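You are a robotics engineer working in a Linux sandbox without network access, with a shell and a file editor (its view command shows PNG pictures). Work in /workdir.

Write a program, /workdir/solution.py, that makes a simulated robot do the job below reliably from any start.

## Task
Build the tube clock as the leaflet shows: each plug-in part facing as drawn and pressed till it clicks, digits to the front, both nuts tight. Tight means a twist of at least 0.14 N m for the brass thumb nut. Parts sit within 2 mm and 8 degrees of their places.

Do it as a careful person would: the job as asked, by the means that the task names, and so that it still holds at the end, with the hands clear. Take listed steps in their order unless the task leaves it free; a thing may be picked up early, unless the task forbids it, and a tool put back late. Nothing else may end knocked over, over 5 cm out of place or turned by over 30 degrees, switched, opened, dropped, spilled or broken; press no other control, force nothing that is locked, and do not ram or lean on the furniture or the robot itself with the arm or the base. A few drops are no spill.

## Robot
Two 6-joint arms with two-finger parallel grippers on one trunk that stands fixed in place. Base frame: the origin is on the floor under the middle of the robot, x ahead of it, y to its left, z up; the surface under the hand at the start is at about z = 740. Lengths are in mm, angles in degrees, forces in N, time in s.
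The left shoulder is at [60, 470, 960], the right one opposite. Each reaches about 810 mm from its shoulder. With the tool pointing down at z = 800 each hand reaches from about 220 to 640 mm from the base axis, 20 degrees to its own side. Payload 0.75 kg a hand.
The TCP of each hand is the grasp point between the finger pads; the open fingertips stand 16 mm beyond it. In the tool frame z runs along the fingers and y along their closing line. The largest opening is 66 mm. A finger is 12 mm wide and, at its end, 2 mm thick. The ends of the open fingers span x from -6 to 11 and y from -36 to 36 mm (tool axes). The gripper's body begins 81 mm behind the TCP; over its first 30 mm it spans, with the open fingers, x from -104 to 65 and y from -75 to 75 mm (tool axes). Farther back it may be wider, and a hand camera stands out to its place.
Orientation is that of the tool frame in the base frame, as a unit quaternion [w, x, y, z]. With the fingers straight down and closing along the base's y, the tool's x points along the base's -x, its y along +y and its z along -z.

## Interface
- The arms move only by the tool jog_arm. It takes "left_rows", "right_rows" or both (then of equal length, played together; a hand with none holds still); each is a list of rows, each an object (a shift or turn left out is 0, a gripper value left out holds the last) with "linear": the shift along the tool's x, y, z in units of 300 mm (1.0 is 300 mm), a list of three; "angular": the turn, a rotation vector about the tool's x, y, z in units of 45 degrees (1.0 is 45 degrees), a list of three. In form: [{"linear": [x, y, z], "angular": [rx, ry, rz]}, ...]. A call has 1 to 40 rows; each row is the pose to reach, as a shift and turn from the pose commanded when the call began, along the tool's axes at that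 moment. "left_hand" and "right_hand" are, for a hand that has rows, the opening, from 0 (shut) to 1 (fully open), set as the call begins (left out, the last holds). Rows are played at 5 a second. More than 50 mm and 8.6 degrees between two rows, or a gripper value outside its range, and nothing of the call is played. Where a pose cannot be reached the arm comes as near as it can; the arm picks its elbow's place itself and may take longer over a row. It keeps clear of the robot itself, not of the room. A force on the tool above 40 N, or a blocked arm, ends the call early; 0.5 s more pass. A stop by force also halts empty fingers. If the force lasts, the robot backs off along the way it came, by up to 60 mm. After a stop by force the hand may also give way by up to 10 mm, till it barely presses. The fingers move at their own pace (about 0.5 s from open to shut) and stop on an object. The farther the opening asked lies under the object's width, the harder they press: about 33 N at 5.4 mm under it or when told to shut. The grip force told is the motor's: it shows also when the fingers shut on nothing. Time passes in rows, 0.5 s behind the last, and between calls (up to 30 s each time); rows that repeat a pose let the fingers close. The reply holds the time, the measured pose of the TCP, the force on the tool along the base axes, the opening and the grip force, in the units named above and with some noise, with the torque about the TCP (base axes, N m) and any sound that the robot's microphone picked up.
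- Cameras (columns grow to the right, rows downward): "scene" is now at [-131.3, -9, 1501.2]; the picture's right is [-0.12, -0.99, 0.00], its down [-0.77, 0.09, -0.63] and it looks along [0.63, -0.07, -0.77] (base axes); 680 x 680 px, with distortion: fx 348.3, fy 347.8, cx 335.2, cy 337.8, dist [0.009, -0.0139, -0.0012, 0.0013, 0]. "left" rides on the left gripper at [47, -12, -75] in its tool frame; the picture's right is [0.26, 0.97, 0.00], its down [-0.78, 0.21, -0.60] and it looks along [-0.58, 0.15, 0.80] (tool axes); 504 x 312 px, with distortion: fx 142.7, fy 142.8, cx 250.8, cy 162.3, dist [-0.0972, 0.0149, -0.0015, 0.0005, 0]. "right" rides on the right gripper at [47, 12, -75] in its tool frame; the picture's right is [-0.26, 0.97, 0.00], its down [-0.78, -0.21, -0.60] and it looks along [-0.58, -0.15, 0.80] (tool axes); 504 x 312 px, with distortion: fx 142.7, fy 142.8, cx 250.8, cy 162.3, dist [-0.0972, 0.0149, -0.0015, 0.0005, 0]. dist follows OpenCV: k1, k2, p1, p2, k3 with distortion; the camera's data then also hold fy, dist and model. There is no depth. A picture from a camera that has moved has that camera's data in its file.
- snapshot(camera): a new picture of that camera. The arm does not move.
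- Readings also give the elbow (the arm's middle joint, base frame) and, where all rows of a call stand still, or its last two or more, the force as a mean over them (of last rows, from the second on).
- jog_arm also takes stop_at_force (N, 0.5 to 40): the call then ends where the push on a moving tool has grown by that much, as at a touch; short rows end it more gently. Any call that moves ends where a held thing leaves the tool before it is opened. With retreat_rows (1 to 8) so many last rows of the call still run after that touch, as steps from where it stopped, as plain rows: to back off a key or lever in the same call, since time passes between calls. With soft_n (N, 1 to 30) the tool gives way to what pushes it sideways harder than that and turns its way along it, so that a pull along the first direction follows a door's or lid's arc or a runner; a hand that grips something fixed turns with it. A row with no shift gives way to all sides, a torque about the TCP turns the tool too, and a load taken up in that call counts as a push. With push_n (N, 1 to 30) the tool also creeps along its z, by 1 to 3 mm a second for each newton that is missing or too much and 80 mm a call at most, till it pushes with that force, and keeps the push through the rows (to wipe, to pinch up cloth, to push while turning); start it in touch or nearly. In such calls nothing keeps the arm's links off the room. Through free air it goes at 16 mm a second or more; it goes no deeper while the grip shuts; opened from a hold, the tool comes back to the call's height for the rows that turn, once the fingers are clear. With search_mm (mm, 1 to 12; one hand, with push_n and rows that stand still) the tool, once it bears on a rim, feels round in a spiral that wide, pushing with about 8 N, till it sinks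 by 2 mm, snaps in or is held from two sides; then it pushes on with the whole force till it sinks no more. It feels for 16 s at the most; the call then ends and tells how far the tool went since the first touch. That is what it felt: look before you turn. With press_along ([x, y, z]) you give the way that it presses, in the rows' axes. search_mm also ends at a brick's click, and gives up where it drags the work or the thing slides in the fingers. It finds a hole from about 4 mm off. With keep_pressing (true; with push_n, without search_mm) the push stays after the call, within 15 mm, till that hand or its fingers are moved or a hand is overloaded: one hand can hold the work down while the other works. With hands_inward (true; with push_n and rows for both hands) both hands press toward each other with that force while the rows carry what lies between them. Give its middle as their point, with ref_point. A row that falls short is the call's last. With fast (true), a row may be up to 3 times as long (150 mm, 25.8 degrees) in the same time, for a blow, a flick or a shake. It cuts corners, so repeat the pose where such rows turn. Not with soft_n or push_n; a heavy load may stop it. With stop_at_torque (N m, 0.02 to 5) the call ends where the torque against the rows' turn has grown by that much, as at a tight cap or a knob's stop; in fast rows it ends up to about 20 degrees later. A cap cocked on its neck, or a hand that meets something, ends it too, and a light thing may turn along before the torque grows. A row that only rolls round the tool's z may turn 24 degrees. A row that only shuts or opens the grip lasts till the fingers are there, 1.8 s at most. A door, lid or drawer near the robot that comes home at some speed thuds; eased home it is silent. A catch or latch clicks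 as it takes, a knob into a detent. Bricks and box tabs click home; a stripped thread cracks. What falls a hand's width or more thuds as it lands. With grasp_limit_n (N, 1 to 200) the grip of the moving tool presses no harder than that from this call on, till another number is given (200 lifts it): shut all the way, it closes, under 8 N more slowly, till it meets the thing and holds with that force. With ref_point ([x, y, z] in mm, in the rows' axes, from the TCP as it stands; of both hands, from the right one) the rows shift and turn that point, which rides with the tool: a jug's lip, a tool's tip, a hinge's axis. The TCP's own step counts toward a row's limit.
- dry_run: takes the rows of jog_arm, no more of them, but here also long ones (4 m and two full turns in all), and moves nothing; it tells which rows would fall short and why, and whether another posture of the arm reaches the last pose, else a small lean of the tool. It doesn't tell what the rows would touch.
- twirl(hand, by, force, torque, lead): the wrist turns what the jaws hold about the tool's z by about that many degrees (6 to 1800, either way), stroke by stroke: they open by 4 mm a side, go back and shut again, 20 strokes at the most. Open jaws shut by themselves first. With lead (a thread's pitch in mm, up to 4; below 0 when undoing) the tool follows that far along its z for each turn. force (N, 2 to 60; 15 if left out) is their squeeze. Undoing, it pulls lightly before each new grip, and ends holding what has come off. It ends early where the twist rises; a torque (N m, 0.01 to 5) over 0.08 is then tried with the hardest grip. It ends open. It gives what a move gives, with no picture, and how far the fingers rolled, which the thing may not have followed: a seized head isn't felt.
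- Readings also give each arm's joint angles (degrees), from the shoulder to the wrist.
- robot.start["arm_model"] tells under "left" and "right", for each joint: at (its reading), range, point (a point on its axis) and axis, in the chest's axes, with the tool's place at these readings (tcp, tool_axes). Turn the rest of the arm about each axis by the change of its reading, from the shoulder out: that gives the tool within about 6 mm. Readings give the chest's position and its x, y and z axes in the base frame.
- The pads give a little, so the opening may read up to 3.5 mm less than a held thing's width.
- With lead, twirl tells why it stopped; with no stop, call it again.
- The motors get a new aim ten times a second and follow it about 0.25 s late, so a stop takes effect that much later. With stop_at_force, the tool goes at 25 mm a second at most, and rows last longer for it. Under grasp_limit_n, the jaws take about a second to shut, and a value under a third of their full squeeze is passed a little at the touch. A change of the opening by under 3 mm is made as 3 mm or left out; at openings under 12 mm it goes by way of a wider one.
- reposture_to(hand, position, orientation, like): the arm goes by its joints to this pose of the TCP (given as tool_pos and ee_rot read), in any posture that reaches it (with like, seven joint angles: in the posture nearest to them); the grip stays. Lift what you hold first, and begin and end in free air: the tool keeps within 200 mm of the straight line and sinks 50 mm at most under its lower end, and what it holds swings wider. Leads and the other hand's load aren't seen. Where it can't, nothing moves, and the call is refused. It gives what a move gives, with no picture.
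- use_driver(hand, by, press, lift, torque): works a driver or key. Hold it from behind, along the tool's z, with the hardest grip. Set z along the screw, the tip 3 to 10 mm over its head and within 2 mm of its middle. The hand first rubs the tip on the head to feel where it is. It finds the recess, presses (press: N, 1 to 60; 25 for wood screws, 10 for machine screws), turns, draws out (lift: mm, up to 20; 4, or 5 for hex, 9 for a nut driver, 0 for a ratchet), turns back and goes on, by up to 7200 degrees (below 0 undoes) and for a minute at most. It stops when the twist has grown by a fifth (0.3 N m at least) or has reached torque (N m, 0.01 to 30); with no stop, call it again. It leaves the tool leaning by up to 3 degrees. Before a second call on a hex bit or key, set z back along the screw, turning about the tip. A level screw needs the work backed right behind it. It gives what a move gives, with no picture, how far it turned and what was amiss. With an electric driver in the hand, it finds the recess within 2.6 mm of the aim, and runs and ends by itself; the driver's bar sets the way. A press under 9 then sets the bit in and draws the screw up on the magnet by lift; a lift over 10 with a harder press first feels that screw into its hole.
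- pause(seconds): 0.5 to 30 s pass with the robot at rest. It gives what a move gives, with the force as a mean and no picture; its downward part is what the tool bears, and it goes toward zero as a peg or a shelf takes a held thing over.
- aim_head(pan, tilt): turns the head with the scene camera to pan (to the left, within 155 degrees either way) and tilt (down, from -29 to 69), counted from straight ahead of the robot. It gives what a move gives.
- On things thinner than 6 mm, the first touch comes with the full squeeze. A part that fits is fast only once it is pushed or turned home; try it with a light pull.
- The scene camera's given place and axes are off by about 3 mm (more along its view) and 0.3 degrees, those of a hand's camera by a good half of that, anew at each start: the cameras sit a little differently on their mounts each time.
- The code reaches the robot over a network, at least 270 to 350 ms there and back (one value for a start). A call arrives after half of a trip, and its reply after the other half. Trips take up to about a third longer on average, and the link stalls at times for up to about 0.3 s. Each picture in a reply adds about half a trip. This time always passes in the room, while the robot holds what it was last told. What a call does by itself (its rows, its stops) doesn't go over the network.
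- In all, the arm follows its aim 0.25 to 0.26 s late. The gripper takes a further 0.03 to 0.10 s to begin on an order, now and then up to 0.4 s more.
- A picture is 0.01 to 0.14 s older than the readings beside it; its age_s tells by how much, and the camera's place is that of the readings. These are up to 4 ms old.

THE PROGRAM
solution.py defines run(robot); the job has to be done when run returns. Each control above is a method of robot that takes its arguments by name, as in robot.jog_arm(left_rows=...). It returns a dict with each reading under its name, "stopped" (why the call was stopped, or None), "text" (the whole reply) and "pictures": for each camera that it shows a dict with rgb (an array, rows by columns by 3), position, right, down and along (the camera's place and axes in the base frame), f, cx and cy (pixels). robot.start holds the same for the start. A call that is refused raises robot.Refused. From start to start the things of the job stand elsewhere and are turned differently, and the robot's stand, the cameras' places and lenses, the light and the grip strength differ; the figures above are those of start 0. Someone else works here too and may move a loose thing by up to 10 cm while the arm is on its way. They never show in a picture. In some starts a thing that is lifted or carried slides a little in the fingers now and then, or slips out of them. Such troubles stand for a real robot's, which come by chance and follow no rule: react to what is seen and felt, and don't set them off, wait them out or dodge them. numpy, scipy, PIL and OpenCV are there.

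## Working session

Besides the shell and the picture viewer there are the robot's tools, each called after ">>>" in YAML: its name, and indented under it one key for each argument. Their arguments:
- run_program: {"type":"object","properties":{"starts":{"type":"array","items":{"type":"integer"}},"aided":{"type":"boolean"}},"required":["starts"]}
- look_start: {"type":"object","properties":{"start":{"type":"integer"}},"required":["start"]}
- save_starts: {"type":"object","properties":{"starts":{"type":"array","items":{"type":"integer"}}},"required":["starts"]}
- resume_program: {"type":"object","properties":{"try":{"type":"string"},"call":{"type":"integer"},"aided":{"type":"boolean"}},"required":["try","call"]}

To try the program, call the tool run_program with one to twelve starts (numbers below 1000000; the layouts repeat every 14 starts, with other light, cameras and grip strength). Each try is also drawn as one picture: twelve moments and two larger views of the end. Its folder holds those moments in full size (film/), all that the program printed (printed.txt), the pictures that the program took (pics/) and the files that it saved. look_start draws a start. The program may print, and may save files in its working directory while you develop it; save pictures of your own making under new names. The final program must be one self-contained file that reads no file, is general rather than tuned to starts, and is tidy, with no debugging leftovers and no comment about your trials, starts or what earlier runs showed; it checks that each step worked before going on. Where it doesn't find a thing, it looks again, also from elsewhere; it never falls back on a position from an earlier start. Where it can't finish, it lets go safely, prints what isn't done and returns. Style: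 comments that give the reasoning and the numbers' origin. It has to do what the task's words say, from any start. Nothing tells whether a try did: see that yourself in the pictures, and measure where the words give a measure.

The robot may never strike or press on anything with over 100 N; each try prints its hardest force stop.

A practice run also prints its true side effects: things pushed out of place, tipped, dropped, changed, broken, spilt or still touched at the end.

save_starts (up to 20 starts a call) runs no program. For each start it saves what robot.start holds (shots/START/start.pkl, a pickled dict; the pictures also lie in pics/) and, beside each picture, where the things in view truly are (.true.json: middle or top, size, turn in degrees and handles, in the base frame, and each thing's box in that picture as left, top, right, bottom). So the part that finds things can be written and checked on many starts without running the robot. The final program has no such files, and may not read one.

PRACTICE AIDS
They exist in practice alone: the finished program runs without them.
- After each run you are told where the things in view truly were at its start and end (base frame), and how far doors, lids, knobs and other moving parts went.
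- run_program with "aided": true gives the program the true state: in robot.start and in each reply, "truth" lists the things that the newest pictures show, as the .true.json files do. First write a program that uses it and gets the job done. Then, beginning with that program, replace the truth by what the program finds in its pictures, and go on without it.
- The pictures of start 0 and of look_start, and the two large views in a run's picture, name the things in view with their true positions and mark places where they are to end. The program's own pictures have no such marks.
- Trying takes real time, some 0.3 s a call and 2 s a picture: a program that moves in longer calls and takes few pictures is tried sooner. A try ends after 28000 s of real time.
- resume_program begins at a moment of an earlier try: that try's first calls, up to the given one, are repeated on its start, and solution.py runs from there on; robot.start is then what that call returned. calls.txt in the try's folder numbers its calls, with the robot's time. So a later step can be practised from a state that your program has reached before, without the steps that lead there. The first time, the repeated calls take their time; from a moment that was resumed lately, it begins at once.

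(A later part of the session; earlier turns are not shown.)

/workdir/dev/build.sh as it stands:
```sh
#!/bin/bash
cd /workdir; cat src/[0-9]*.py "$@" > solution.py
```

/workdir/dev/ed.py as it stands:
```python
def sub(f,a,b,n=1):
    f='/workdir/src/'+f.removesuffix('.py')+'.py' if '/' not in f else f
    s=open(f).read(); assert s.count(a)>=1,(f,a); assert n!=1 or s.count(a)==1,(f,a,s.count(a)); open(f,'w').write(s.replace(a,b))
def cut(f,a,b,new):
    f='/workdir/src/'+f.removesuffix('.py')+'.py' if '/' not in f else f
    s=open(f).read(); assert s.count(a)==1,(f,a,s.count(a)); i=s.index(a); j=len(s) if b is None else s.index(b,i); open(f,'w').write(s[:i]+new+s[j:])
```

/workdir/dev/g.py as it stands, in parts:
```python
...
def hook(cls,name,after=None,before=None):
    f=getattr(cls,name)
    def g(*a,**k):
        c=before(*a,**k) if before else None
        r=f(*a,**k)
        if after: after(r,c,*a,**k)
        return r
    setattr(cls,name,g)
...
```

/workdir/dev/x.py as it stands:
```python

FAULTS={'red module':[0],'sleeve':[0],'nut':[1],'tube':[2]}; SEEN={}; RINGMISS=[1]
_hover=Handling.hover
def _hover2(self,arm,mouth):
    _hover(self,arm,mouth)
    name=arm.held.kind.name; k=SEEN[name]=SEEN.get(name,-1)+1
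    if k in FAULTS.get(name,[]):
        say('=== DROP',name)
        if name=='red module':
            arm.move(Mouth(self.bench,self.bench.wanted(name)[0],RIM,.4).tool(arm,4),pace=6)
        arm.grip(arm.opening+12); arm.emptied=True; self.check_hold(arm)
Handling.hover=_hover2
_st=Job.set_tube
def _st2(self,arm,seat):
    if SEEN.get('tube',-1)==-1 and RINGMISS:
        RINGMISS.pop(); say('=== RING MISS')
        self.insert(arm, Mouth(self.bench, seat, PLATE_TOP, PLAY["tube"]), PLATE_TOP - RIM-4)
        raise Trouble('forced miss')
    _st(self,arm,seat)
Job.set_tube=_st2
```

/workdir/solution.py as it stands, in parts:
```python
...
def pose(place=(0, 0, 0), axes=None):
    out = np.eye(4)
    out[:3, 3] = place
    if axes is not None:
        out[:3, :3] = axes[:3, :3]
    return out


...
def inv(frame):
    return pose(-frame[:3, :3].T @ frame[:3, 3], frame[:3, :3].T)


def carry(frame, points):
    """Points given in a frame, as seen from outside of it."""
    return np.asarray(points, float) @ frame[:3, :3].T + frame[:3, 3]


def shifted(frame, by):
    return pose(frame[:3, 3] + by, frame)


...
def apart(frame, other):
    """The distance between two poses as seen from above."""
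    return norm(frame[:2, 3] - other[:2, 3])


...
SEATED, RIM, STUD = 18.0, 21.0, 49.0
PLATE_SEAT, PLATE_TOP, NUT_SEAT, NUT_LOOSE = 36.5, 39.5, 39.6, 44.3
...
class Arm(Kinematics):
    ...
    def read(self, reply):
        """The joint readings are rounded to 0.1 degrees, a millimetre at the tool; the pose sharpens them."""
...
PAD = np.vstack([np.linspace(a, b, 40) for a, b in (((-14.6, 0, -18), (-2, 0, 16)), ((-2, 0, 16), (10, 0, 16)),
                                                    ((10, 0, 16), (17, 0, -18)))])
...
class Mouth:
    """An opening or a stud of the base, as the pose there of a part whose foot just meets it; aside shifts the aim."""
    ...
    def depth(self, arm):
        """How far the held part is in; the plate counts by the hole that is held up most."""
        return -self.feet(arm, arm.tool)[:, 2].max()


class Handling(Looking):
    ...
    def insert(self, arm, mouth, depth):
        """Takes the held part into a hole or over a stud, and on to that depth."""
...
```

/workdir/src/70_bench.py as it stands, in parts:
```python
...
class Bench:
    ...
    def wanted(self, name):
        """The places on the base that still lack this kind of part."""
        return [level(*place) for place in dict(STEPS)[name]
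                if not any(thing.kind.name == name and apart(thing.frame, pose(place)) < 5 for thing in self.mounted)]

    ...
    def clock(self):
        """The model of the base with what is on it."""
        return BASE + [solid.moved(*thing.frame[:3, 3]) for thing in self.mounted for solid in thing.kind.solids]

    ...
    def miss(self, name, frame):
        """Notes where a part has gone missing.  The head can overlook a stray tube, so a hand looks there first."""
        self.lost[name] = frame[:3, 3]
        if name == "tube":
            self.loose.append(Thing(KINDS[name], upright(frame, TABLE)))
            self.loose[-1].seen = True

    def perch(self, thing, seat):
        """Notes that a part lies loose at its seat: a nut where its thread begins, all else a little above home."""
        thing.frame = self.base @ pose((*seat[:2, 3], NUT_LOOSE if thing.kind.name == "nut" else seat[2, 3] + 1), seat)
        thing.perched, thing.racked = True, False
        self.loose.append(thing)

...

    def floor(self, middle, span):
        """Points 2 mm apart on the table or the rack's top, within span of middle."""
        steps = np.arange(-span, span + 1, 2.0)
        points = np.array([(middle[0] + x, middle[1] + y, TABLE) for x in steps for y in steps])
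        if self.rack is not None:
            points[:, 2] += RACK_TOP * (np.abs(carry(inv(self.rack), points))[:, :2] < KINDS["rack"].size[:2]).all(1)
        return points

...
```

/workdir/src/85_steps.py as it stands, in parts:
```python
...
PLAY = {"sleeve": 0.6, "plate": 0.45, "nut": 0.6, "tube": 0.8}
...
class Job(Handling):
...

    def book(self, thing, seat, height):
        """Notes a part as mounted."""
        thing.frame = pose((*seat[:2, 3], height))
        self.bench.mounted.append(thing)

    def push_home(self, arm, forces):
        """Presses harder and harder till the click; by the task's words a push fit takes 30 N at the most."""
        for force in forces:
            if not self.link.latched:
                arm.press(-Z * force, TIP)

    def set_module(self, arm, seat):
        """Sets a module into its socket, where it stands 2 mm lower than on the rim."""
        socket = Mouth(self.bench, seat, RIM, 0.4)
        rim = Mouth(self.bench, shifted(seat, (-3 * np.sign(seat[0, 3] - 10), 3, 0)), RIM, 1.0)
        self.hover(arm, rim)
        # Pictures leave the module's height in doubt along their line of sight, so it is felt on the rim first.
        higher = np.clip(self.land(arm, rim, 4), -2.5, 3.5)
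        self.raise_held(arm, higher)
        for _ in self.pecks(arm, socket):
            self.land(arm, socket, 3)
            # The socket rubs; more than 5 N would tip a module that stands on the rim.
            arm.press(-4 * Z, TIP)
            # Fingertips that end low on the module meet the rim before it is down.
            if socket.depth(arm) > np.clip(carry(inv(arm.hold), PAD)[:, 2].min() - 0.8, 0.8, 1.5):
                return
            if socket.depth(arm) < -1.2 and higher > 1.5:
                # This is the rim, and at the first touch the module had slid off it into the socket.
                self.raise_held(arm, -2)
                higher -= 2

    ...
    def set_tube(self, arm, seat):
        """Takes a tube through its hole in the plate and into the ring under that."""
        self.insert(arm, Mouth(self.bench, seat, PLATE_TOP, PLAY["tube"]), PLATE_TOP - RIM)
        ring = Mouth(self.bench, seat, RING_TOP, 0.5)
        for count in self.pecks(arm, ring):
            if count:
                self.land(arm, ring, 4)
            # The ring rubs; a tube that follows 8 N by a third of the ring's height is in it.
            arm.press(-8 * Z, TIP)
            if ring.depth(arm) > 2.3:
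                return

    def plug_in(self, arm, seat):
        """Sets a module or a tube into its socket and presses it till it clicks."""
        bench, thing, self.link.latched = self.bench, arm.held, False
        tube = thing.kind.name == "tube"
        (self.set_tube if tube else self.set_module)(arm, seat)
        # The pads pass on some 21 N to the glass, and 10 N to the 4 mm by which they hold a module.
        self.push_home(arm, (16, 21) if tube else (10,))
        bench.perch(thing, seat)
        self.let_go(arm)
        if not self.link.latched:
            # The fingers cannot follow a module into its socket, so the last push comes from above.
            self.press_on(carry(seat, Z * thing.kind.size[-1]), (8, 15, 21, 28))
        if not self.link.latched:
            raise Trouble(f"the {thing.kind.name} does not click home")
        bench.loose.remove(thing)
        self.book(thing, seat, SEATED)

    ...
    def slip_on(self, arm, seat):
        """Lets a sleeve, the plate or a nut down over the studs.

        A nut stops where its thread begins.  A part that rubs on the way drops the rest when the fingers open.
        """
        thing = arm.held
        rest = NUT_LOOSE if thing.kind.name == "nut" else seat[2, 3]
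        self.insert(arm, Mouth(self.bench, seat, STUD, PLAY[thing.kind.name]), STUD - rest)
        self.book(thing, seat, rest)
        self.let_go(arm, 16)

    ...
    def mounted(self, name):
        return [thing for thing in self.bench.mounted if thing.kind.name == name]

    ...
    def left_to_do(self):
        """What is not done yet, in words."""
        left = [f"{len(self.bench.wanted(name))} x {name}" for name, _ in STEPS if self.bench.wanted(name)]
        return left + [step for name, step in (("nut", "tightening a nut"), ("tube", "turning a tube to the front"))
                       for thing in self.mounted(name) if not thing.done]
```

```bash
cd /workdir && export OMP_NUM_THREADS=1 && python - <<'E'
import sys; sys.path.insert(0,'dev')
from ed import sub,cut
cut('src/70_bench.py','    def perch(self, thing, seat):','    def floor(','''    def book(self, thing, seat, height):
        """Notes a part as mounted."""
        thing.frame = pose((*seat[:2, 3], height))
        self.mounted.append(thing)

    def perch(self, thing, seat):
        """Notes that a part lies loose at its seat, a little above home."""
        thing.frame, thing.perched, thing.racked = self.base @ shifted(seat, Z), True, False
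        self.loose.append(thing)

    def lose(self, thing, frame):
        """Notes that a part has left a hand at that pose.  Over its seat, it has likely dropped into that.

        A nut is never taken off its stud again: its thread may have caught, and then it would lift the whole clock.
        """
        if thing.kind.name == "base" or thing in self.mounted:
            return
        for seat in self.wanted(thing.kind.part):
            if apart(self.base @ seat, frame) < 4:
                return self.book(thing, seat, NUT_LOOSE) if thing.kind.name == "nut" else self.perch(thing, seat)
        self.miss(thing.kind.part, frame)

''')
cut('src/85_steps.py','    def book(self, thing, seat, height):','    def push_home(','')
sub('src/85_steps.py','self.book(thing, seat, SEATED)','bench.book(thing, seat, SEATED)')
sub('src/85_steps.py','''        thing = arm.held
        rest = NUT_LOOSE if thing.kind.name == "nut" else seat[2, 3]
        self.insert(arm, Mouth(self.bench, seat, STUD, PLAY[thing.kind.name]), STUD - rest)
        self.book(thing, seat, rest)
''','''        thing, stud = arm.held, Mouth(self.bench, seat, STUD, PLAY[arm.held.kind.name])
        rest = NUT_LOOSE if thing.kind.name == "nut" else seat[2, 3]
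        try:
            self.insert(arm, stud, STUD - rest)
        except Trouble:
            # A nut that is on its stud is let go there, as it may have caught the thread.
            if thing.kind.name == "nut" and arm.held is thing and stud.depth(arm) > 1.5:
                self.bench.book(thing, seat, rest)
            raise
        self.bench.book(thing, seat, rest)
''')
sub('src/85_steps.py','''            if socket.depth(arm) > np.clip(carry(inv(arm.hold), PAD)[:, 2].min() - 0.8, 0.8, 1.5):''','''            if self.link.latched or socket.depth(arm) > np.clip(carry(inv(arm.hold), PAD)[:, 2].min() - 0.8, 0.8, 1.5):''')
sub('src/85_steps.py','if ring.depth(arm) > 2.3:','if self.link.latched or ring.depth(arm) > 2.3:')
sub('dev/x.py',"FAULTS={'red module':[0],'sleeve':[0],'nut':[1],'tube':[2]}","FAULTS={'nut':[0],'tube':[2]}")
open('dev/g.py','a').write('''
STUCK=[]
def _stuck(job):
    STUCK.append(job.left_to_do())
    if STUCK[-9:]==STUCK[-1:]*9: raise KeyError('stuck')
hook(Handling,'clear_hands',None,_stuck)
''')
E
sed -n '/def book/,/def floor/p' src/70_bench.py | tail -8; grep -n "latched" src/*.py; dev/build.sh dev/g.py dev/x.py; python -c "import ast;ast.parse(open('solution.py').read())"
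```

```text
        if thing.kind.name == "base" or thing in self.mounted:
            return
        for seat in self.wanted(thing.kind.part):
            if apart(self.base @ seat, frame) < 4:
                return self.book(thing, seat, NUT_LOOSE) if thing.kind.name == "nut" else self.perch(thing, seat)
        self.miss(thing.kind.part, frame)

    def floor(self, middle, span):
src/50_arm.py:267:    """The way to the robot.  latched tells whether the last sound was a part clicking home, not one coming free."""
src/50_arm.py:270:        self.robot, self.arms, self.latched = robot, [], False
src/50_arm.py:276:            self.latched = heard.rfind("snap") > heard.rfind("pop")
src/85_steps.py:97:            if not self.link.latched:
src/85_steps.py:113:            if self.link.latched or socket.depth(arm) > np.clip(carry(inv(arm.hold), PAD)[:, 2].min() - 0.8, 0.8, 1.5):
src/85_steps.py:136:            if self.link.latched or ring.depth(arm) > 2.3:
src/85_steps.py:141:        bench, thing, self.link.latched = self.bench, arm.held, False
src/85_steps.py:148:        if not self.link.latched:
src/85_steps.py:151:        if not self.link.latched:
src/85_steps.py:196:            self.link.latched = False
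src/85_steps.py:305:            if abs(error) < 4.5 and self.link.latched:
```

>>> run_program:
  starts: [46]
  aided: true

```text
start 46: the program ran to its end; ended at 2454 s after 1048 calls; force stops 0; side effects: none; picture: runs/065_start46/film.png
truly, at the start (base frame, mm): clock base middle [343.0, -11.0, 764.0], turned -47.0 degrees; gold cover plate middle [585.0, -96.0, 753.0], turned -102.0 degrees; black sleeve middle [486.0, 45.0, 749.0], turned 128.0 degrees; black sleeve middle [488.0, -126.0, 749.0], turned 14.0 degrees; controller chip middle [473.0, -290.0, 744.0], turned -166.0 degrees; red power module middle [631.0, -372.0, 748.0], turned 3.0 degrees; blue timer module middle [489.0, -165.0, 746.0], turned 68.0 degrees; round buzzer middle [335.0, -241.0, 746.0], turned -146.0 degrees; brass thumb nut middle [561.0, -244.0, 746.0], turned 4.0 degrees; brass thumb nut middle [758.0, -325.0, 746.0], turned 104.0 degrees; digit tube middle [362.0, 228.0, 778.0], turned -58.0 degrees; digit tube middle [381.0, 186.0, 778.0], turned -80.0 degrees; digit tube middle [400.0, 144.0, 778.0], turned -41.0 degrees; digit tube middle [410.0, 249.0, 778.0], turned -71.0 degrees; digit tube middle [428.0, 207.0, 778.0], turned -54.0 degrees; digit tube middle [447.0, 165.0, 778.0], turned -94.0 degrees
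truly, at the end (base frame, mm): clock base middle [302.0, -8.0, 764.0], turned -96.0 degrees; gold cover plate middle [302.0, -8.0, 778.0], turned -96.0 degrees; black sleeve middle [296.0, -105.0, 767.0], turned 38.0 degrees; brass thumb nut middle [296.0, -105.0, 786.0], turned 6.0 degrees; brass thumb nut middle [316.0, 88.0, 786.0], turned 59.0 degrees; digit tube middle [296.0, 67.0, 791.0], turned -96.0 degrees; digit tube middle [293.0, 41.0, 791.0], turned -95.0 degrees; digit tube middle [283.0, -54.0, 791.0], turned -96.0 degrees; digit tube middle [280.0, -80.0, 791.0], turned -97.0 degrees; digit tube middle [287.0, -19.0, 791.0], turned -95.0 degrees; digit tube middle [289.0, 6.0, 791.0], turned -96.0 degrees; key switch middle [483.0, -451.0, 748.0], turned -81.0 degrees; key switch middle [483.0, -503.0, 748.0], turned -97.0 degrees; key switch middle [483.0, -555.0, 748.0], turned -86.0 degrees; green solder spool middle [542.0, 390.0, 754.0], turned -75.0 degrees; key switch middle [545.0, -451.0, 748.0], turned -100.0 degrees
truly, parts that move: brown shipping carton right bottom flap turns from 90 (shut) to 0 (open) degrees: -0 at the start, -0 to -0 on the way, -0 at the end; brown shipping carton back bottom flap turns from 90 (shut) to 0 (open) degrees: 0 at the start, 0 to 0 on the way, 0 at the end
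Trouble: the base is no longer in the hand.
chip: in place
red module: in place
blue module: in place
buzzer: in place
sleeve: in place
sleeve: in place
plate: in place
Trouble: the nut is no longer in the hand.
nut: in place
nut: tight at 0.2 N m
nut: tight at 0.2 N m
Trouble: forced miss.
tube: in place
Trouble: the tube is no longer in the hand.
tube: in place
tube: in place
tube: in place
tube: in place
tube: in place
tube: 0 degrees from the front
tube: 3 degrees from the front
tube: 3 degrees from the front
tube: 3 degrees from the front
tube: 1 degrees from the front
tube: 3 degrees from the front
The clock is built.
```

```bash
cd /workdir; awk '/== nut call/{f=1} f' runs/065_start46/out.txt | cut -c1-200 | grep -v "^   held\|^   loose" | head -90; ls -la --time-style=full-iso runs/057*/out.txt runs/057*/lenses.pkl
```

```text
== nut call 376
  plan nut [554.3 -241.0] 0.0 right lean -0 roll -0 w 21.0 to [302.1 -113.9] leeway 15.3 39.11
   table right -0.38 err [-0.0 1.7 -0.4]
   gripped #74 0.88 moved [-1.2 -0.1 -0.0 0.0] tip 2.49 err [0.8 1.8 -0.4]
  took nut open 19.4 grip 32.7 call 388
=== DROP nut
>> Trouble: the nut is no longer in the hand. call 394 cpu 87
== recover call 394 last shot #76 last scores 0.98 0.88 0.94 0.91
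 line 2751, in mount  line 2724, in slip_on  line 2441, in insert  line 3087, in _hover2  line 1881, in check_hold
survey #77 base err [-0.1 1.0 0.0] -0.5 nut [-5.1 3.1 0.0] rack 
   base #82 0.71 0.97 moved [0.7 -3.1 -0.0 -0.1] err [-0.0 1.1 -0.3] 0.5
   call 480 stopped in row 12 (right hand): the torque grew by the amount as 
  down 85 calls [(779.0, 24.0), (740.0, 104.0)]
== nut call 483
  plan nut [752.9 -321.9] 0.0 none
  plan nut [752.9 -321.9] 0.0 right lean 40 roll -0 w 21.0 to [515.0 -275.0] leeway 0.82 28.23
  plan nut [757.0 -321.9] 0.0 right lean 45 roll -0 w 21.0 to [515.0 -300.0] leeway 2.01 19.78
   table right -0.52 err [0.1 3.5 -0.5]
   gripped #89 0.81 moved [-1.5 -0.1 1.4 0.0] tip 2.82 err [2.2 2.9 -1.4]
  took nut open 19.1 grip 32.9 call 501
  plan nut [517.0 -299.8] -60.18 right lean 10 roll 0 w 21.0 to [304.1 73.2] leeway 30.79 15.53
   table right -0.36 err [0.5 2.0 -0.4]
   gripped #92 0.86 moved [-0.5 -0.2 0.1 0.0] tip 2.67 err [1.1 1.8 -0.3]
  took nut open 19.4 grip 33.6 call 522
  land [0.0 0.0] 7 calls depth 1.39 at [0.2 0.4]
  land [0.0 0.0] 4 calls depth 1.16 at [0.3 0.7]
  land [0.8 0.0] 4 calls depth 4.7 at [-0.1 -0.9]
  lower 4.7 depth 4.7 F [-2.4 -6.7 0.2]
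  lower 4.7 depth 4.91 F [-2.4 -6.7 0.2]
>> nut: in place call 550 cpu 142
   base #102 0.77 0.96 moved [1.1 3.0 0.2 -0.7] err [-0.3 0.8 0.6] 0.7
   base #103 0.77 0.96 moved [0.7 3.8 -0.1 -1.3] err [-0.7 1.6 0.4] 0.4
   base #104 0.77 0.96 moved [0.5 3.0 0.0 -0.4] err [-0.2 1.6 0.5] 0.1
   call 632 stopped in row 11 (left hand): the torque grew by the amount ask 
  down 85 calls [(779.0, 21.0), (779.0, 77.0)]
== tighten call 635
   call 651 stopped in row 12 (right hand): the torque grew by the amount as 
   call 659 stopped in row 11 (right hand): the torque grew by the amount as 
>> nut: tight at 0.2 N m call 669 cpu 162
  nuts [(779.0, 5.0), (779.0, 75.0)]
== tighten call 669
   base #109 0.47 0.98 moved [-2.0 1.0 1.0 0.7] err [-0.9 1.2 -0.1] -0.1
   call 683 stopped in row 13 (left hand): the torque grew by the amount ask 
   base #110 0.11 0.97 moved [0.2 -0.6 0.4 0.1] err [-0.7 0.6 0.2] -0.0
   call 692 stopped in row 6 (left hand): the torque grew by the amount aske 
>> nut: tight at 0.2 N m call 702 cpu 172
  nuts [(779.0, 6.0), (779.0, 59.0)]
== tube call 702
  face #113 3 views 0.87 err [-2.6 1.5 -1.2] -0.8
  plan tube [359.4 229.5] -58.76 left lean -0 roll -0 w 19.0 to [283.3 -54.7] leeway 37.9 15.67
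   gripped #116 0.81 moved [-0.1 0.1 -0.0 -0.0] tip 44.68 err [-1.9 2.1 -1.1] -0.8 tilt 1
  took tube open 17.6 grip 32.8 call 724
=== RING MISS
  land [0.0 0.0] 3 calls depth 5.39 at [-1.1 1.4]
  lower 6.5 depth 5.39 F [-1.7 2.4 1.5]
  lower 14.5 depth 16.63 F [2.2 -6.0 -0.4]
>> Trouble: forced miss. call 735 cpu 180
== recover call 735 last shot #119 last scores 0.81 0.88 0.87 0.88
 line 2903, in finish  line 2877, in build  line 2749, in mount  line 2687, in plug_in  line 3094, in _st2
survey #121 base err [-0.3 0.9 0.0] -0.3 tube [-1.7 1.5 0.0] -1.1 rack err [0.2 -0.4 0.0] -0.0
== tube call 748
  face #124 3 views 0.83 err [-1.8 2.0 -0.3] 0.1
  plan tube [315.2 175.0] -88.95 left lean -0 roll -0 w 19.0 to [296.8 67.0] leeway 38.39 36.54
   gripped #127 0.65 moved [-0.5 -0.1 0.0 -0.0] tip 45.11 err [-1.6 1.3 -0.4] 0.1
  took tube open 17.3 grip 33.2 call 769
  land [0.0 0.0] 2 calls depth 2.89 at [-1.2 -1.5]
  lower 6.5 depth 6.84 F [-0.9 1.1 -0.9]
  lower 18.5 depth 17.82 F [0.2 -0.8 0.4]
   press 8.0 F [1.4 -3.5 2.4] moved [-0.9 0.8 -2.3] z 19.4
   HEARD snap 783
   press 16.0 F [3.1 -5.3 15.9] moved [-0.1 0.1 -1.9] z 17.4
>> tube: in place call 787 cpu 190
== tube call 787
  face #133 3 views 0.9 err [-2.2 2.5 -0.9] 0.2
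  plan tube [378.8 187.5] -79.82 left lean -0 roll -0 w 19.0 to [293.1 41.6] leeway 41.27 33.19
   gripped #136 0.79 moved [-0.2 0.2 -0.0 0.0] tip 44.78 err [-1.9 2.1 -0.8] 0.2
  took tube open 17.3 grip 33.6 call 809
=== DROP tube
>> Trouble: the tube is no longer in the hand. call 816 cpu 195
== recover call 816 last shot #138 last scores 0.88 0.79 0.84 0.82
 line 3095, in _st2  line 2673, in set_tube  line 2441, in insert  line 3087, in _hover2  line 1881, in check_hold
survey #139 base err [-0.6 1.3 0.0] -0.3 tube [-0.3 0.5 0.0] -0.3 rack err [-0.0 -0.3 0.0] -0.2
== tube call 820
  plan tube [293.7 41.5] -96.26 right lean -0 roll -0 w 19.0 to [293.7 41.5] leeway 16.97 16.9
   gripped #142 0.83 moved [0.5 0.4 -0.0 0.0] tip 45.12 err [-0.9 0.4 2.6] -0.3 tilt 2
  took tube open 17.3 grip 33.6 call 834
  land [0.0 0.0] 1 calls depth 3.88 at [2.0 -0.5]
  lower 6.5 depth 10.9 F [-0.2 -0.4 -0.7]
  lower 18.5 depth 17.79 F [0.6 2.7 2.0]
   press 8.0 F [2.9 5.0 11.9] moved [-0.0 -0.2 -0.4] z 21.3
-rw-r--r-- 1 agent agent 777732 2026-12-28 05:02:34.670546090 +0000 runs/057_start28/lenses.pkl
-rw-r--r-- 1 agent agent  17732 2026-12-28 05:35:43.372466707 +0000 runs/057_start28/out.txt
-rw-r--r-- 1 agent agent 777732 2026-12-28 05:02:13.532056924 +0000 runs/057_start35/lenses.pkl
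-rw-r--r-- 1 agent agent  18954 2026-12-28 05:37:46.871546488 +0000 runs/057_start35/out.txt
-rw-r--r-- 1 agent agent 777732 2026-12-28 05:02:28.545837452 +0000 runs/057_start39/lenses.pkl
-rw-r--r-- 1 agent agent  17112 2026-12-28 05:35:16.114458004 +0000 runs/057_start39/out.txt
-rw-r--r-- 1 agent agent 777732 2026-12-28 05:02:30.866546261 +0000 runs/057_start41/lenses.pkl
-rw-r--r-- 1 agent agent  21586 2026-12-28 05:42:48.174437702 +0000 runs/057_start41/out.txt
-rw-r--r-- 1 agent agent 777732 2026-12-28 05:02:18.297735765 +0000 runs/057_start43/lenses.pkl
-rw-r--r-- 1 agent agent  20881 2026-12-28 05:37:03.630453175 +0000 runs/057_start43/out.txt
-rw-r--r-- 1 agent agent 777732 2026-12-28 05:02:37.597517355 +0000 runs/057_start44/lenses.pkl
-rw-r--r-- 1 agent agent  26571 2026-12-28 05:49:06.802420698 +0000 runs/057_start44/out.txt
```

```bash
cd /workdir && cp dev/x.py dev/x_faults.py && rm -rf src_old_066 && cp -r src src_old_066 && dev/build.sh && cp solution.py /workdir/dev/clean_066.py && dev/build.sh dev/g.py
```

```text
(no output)
```

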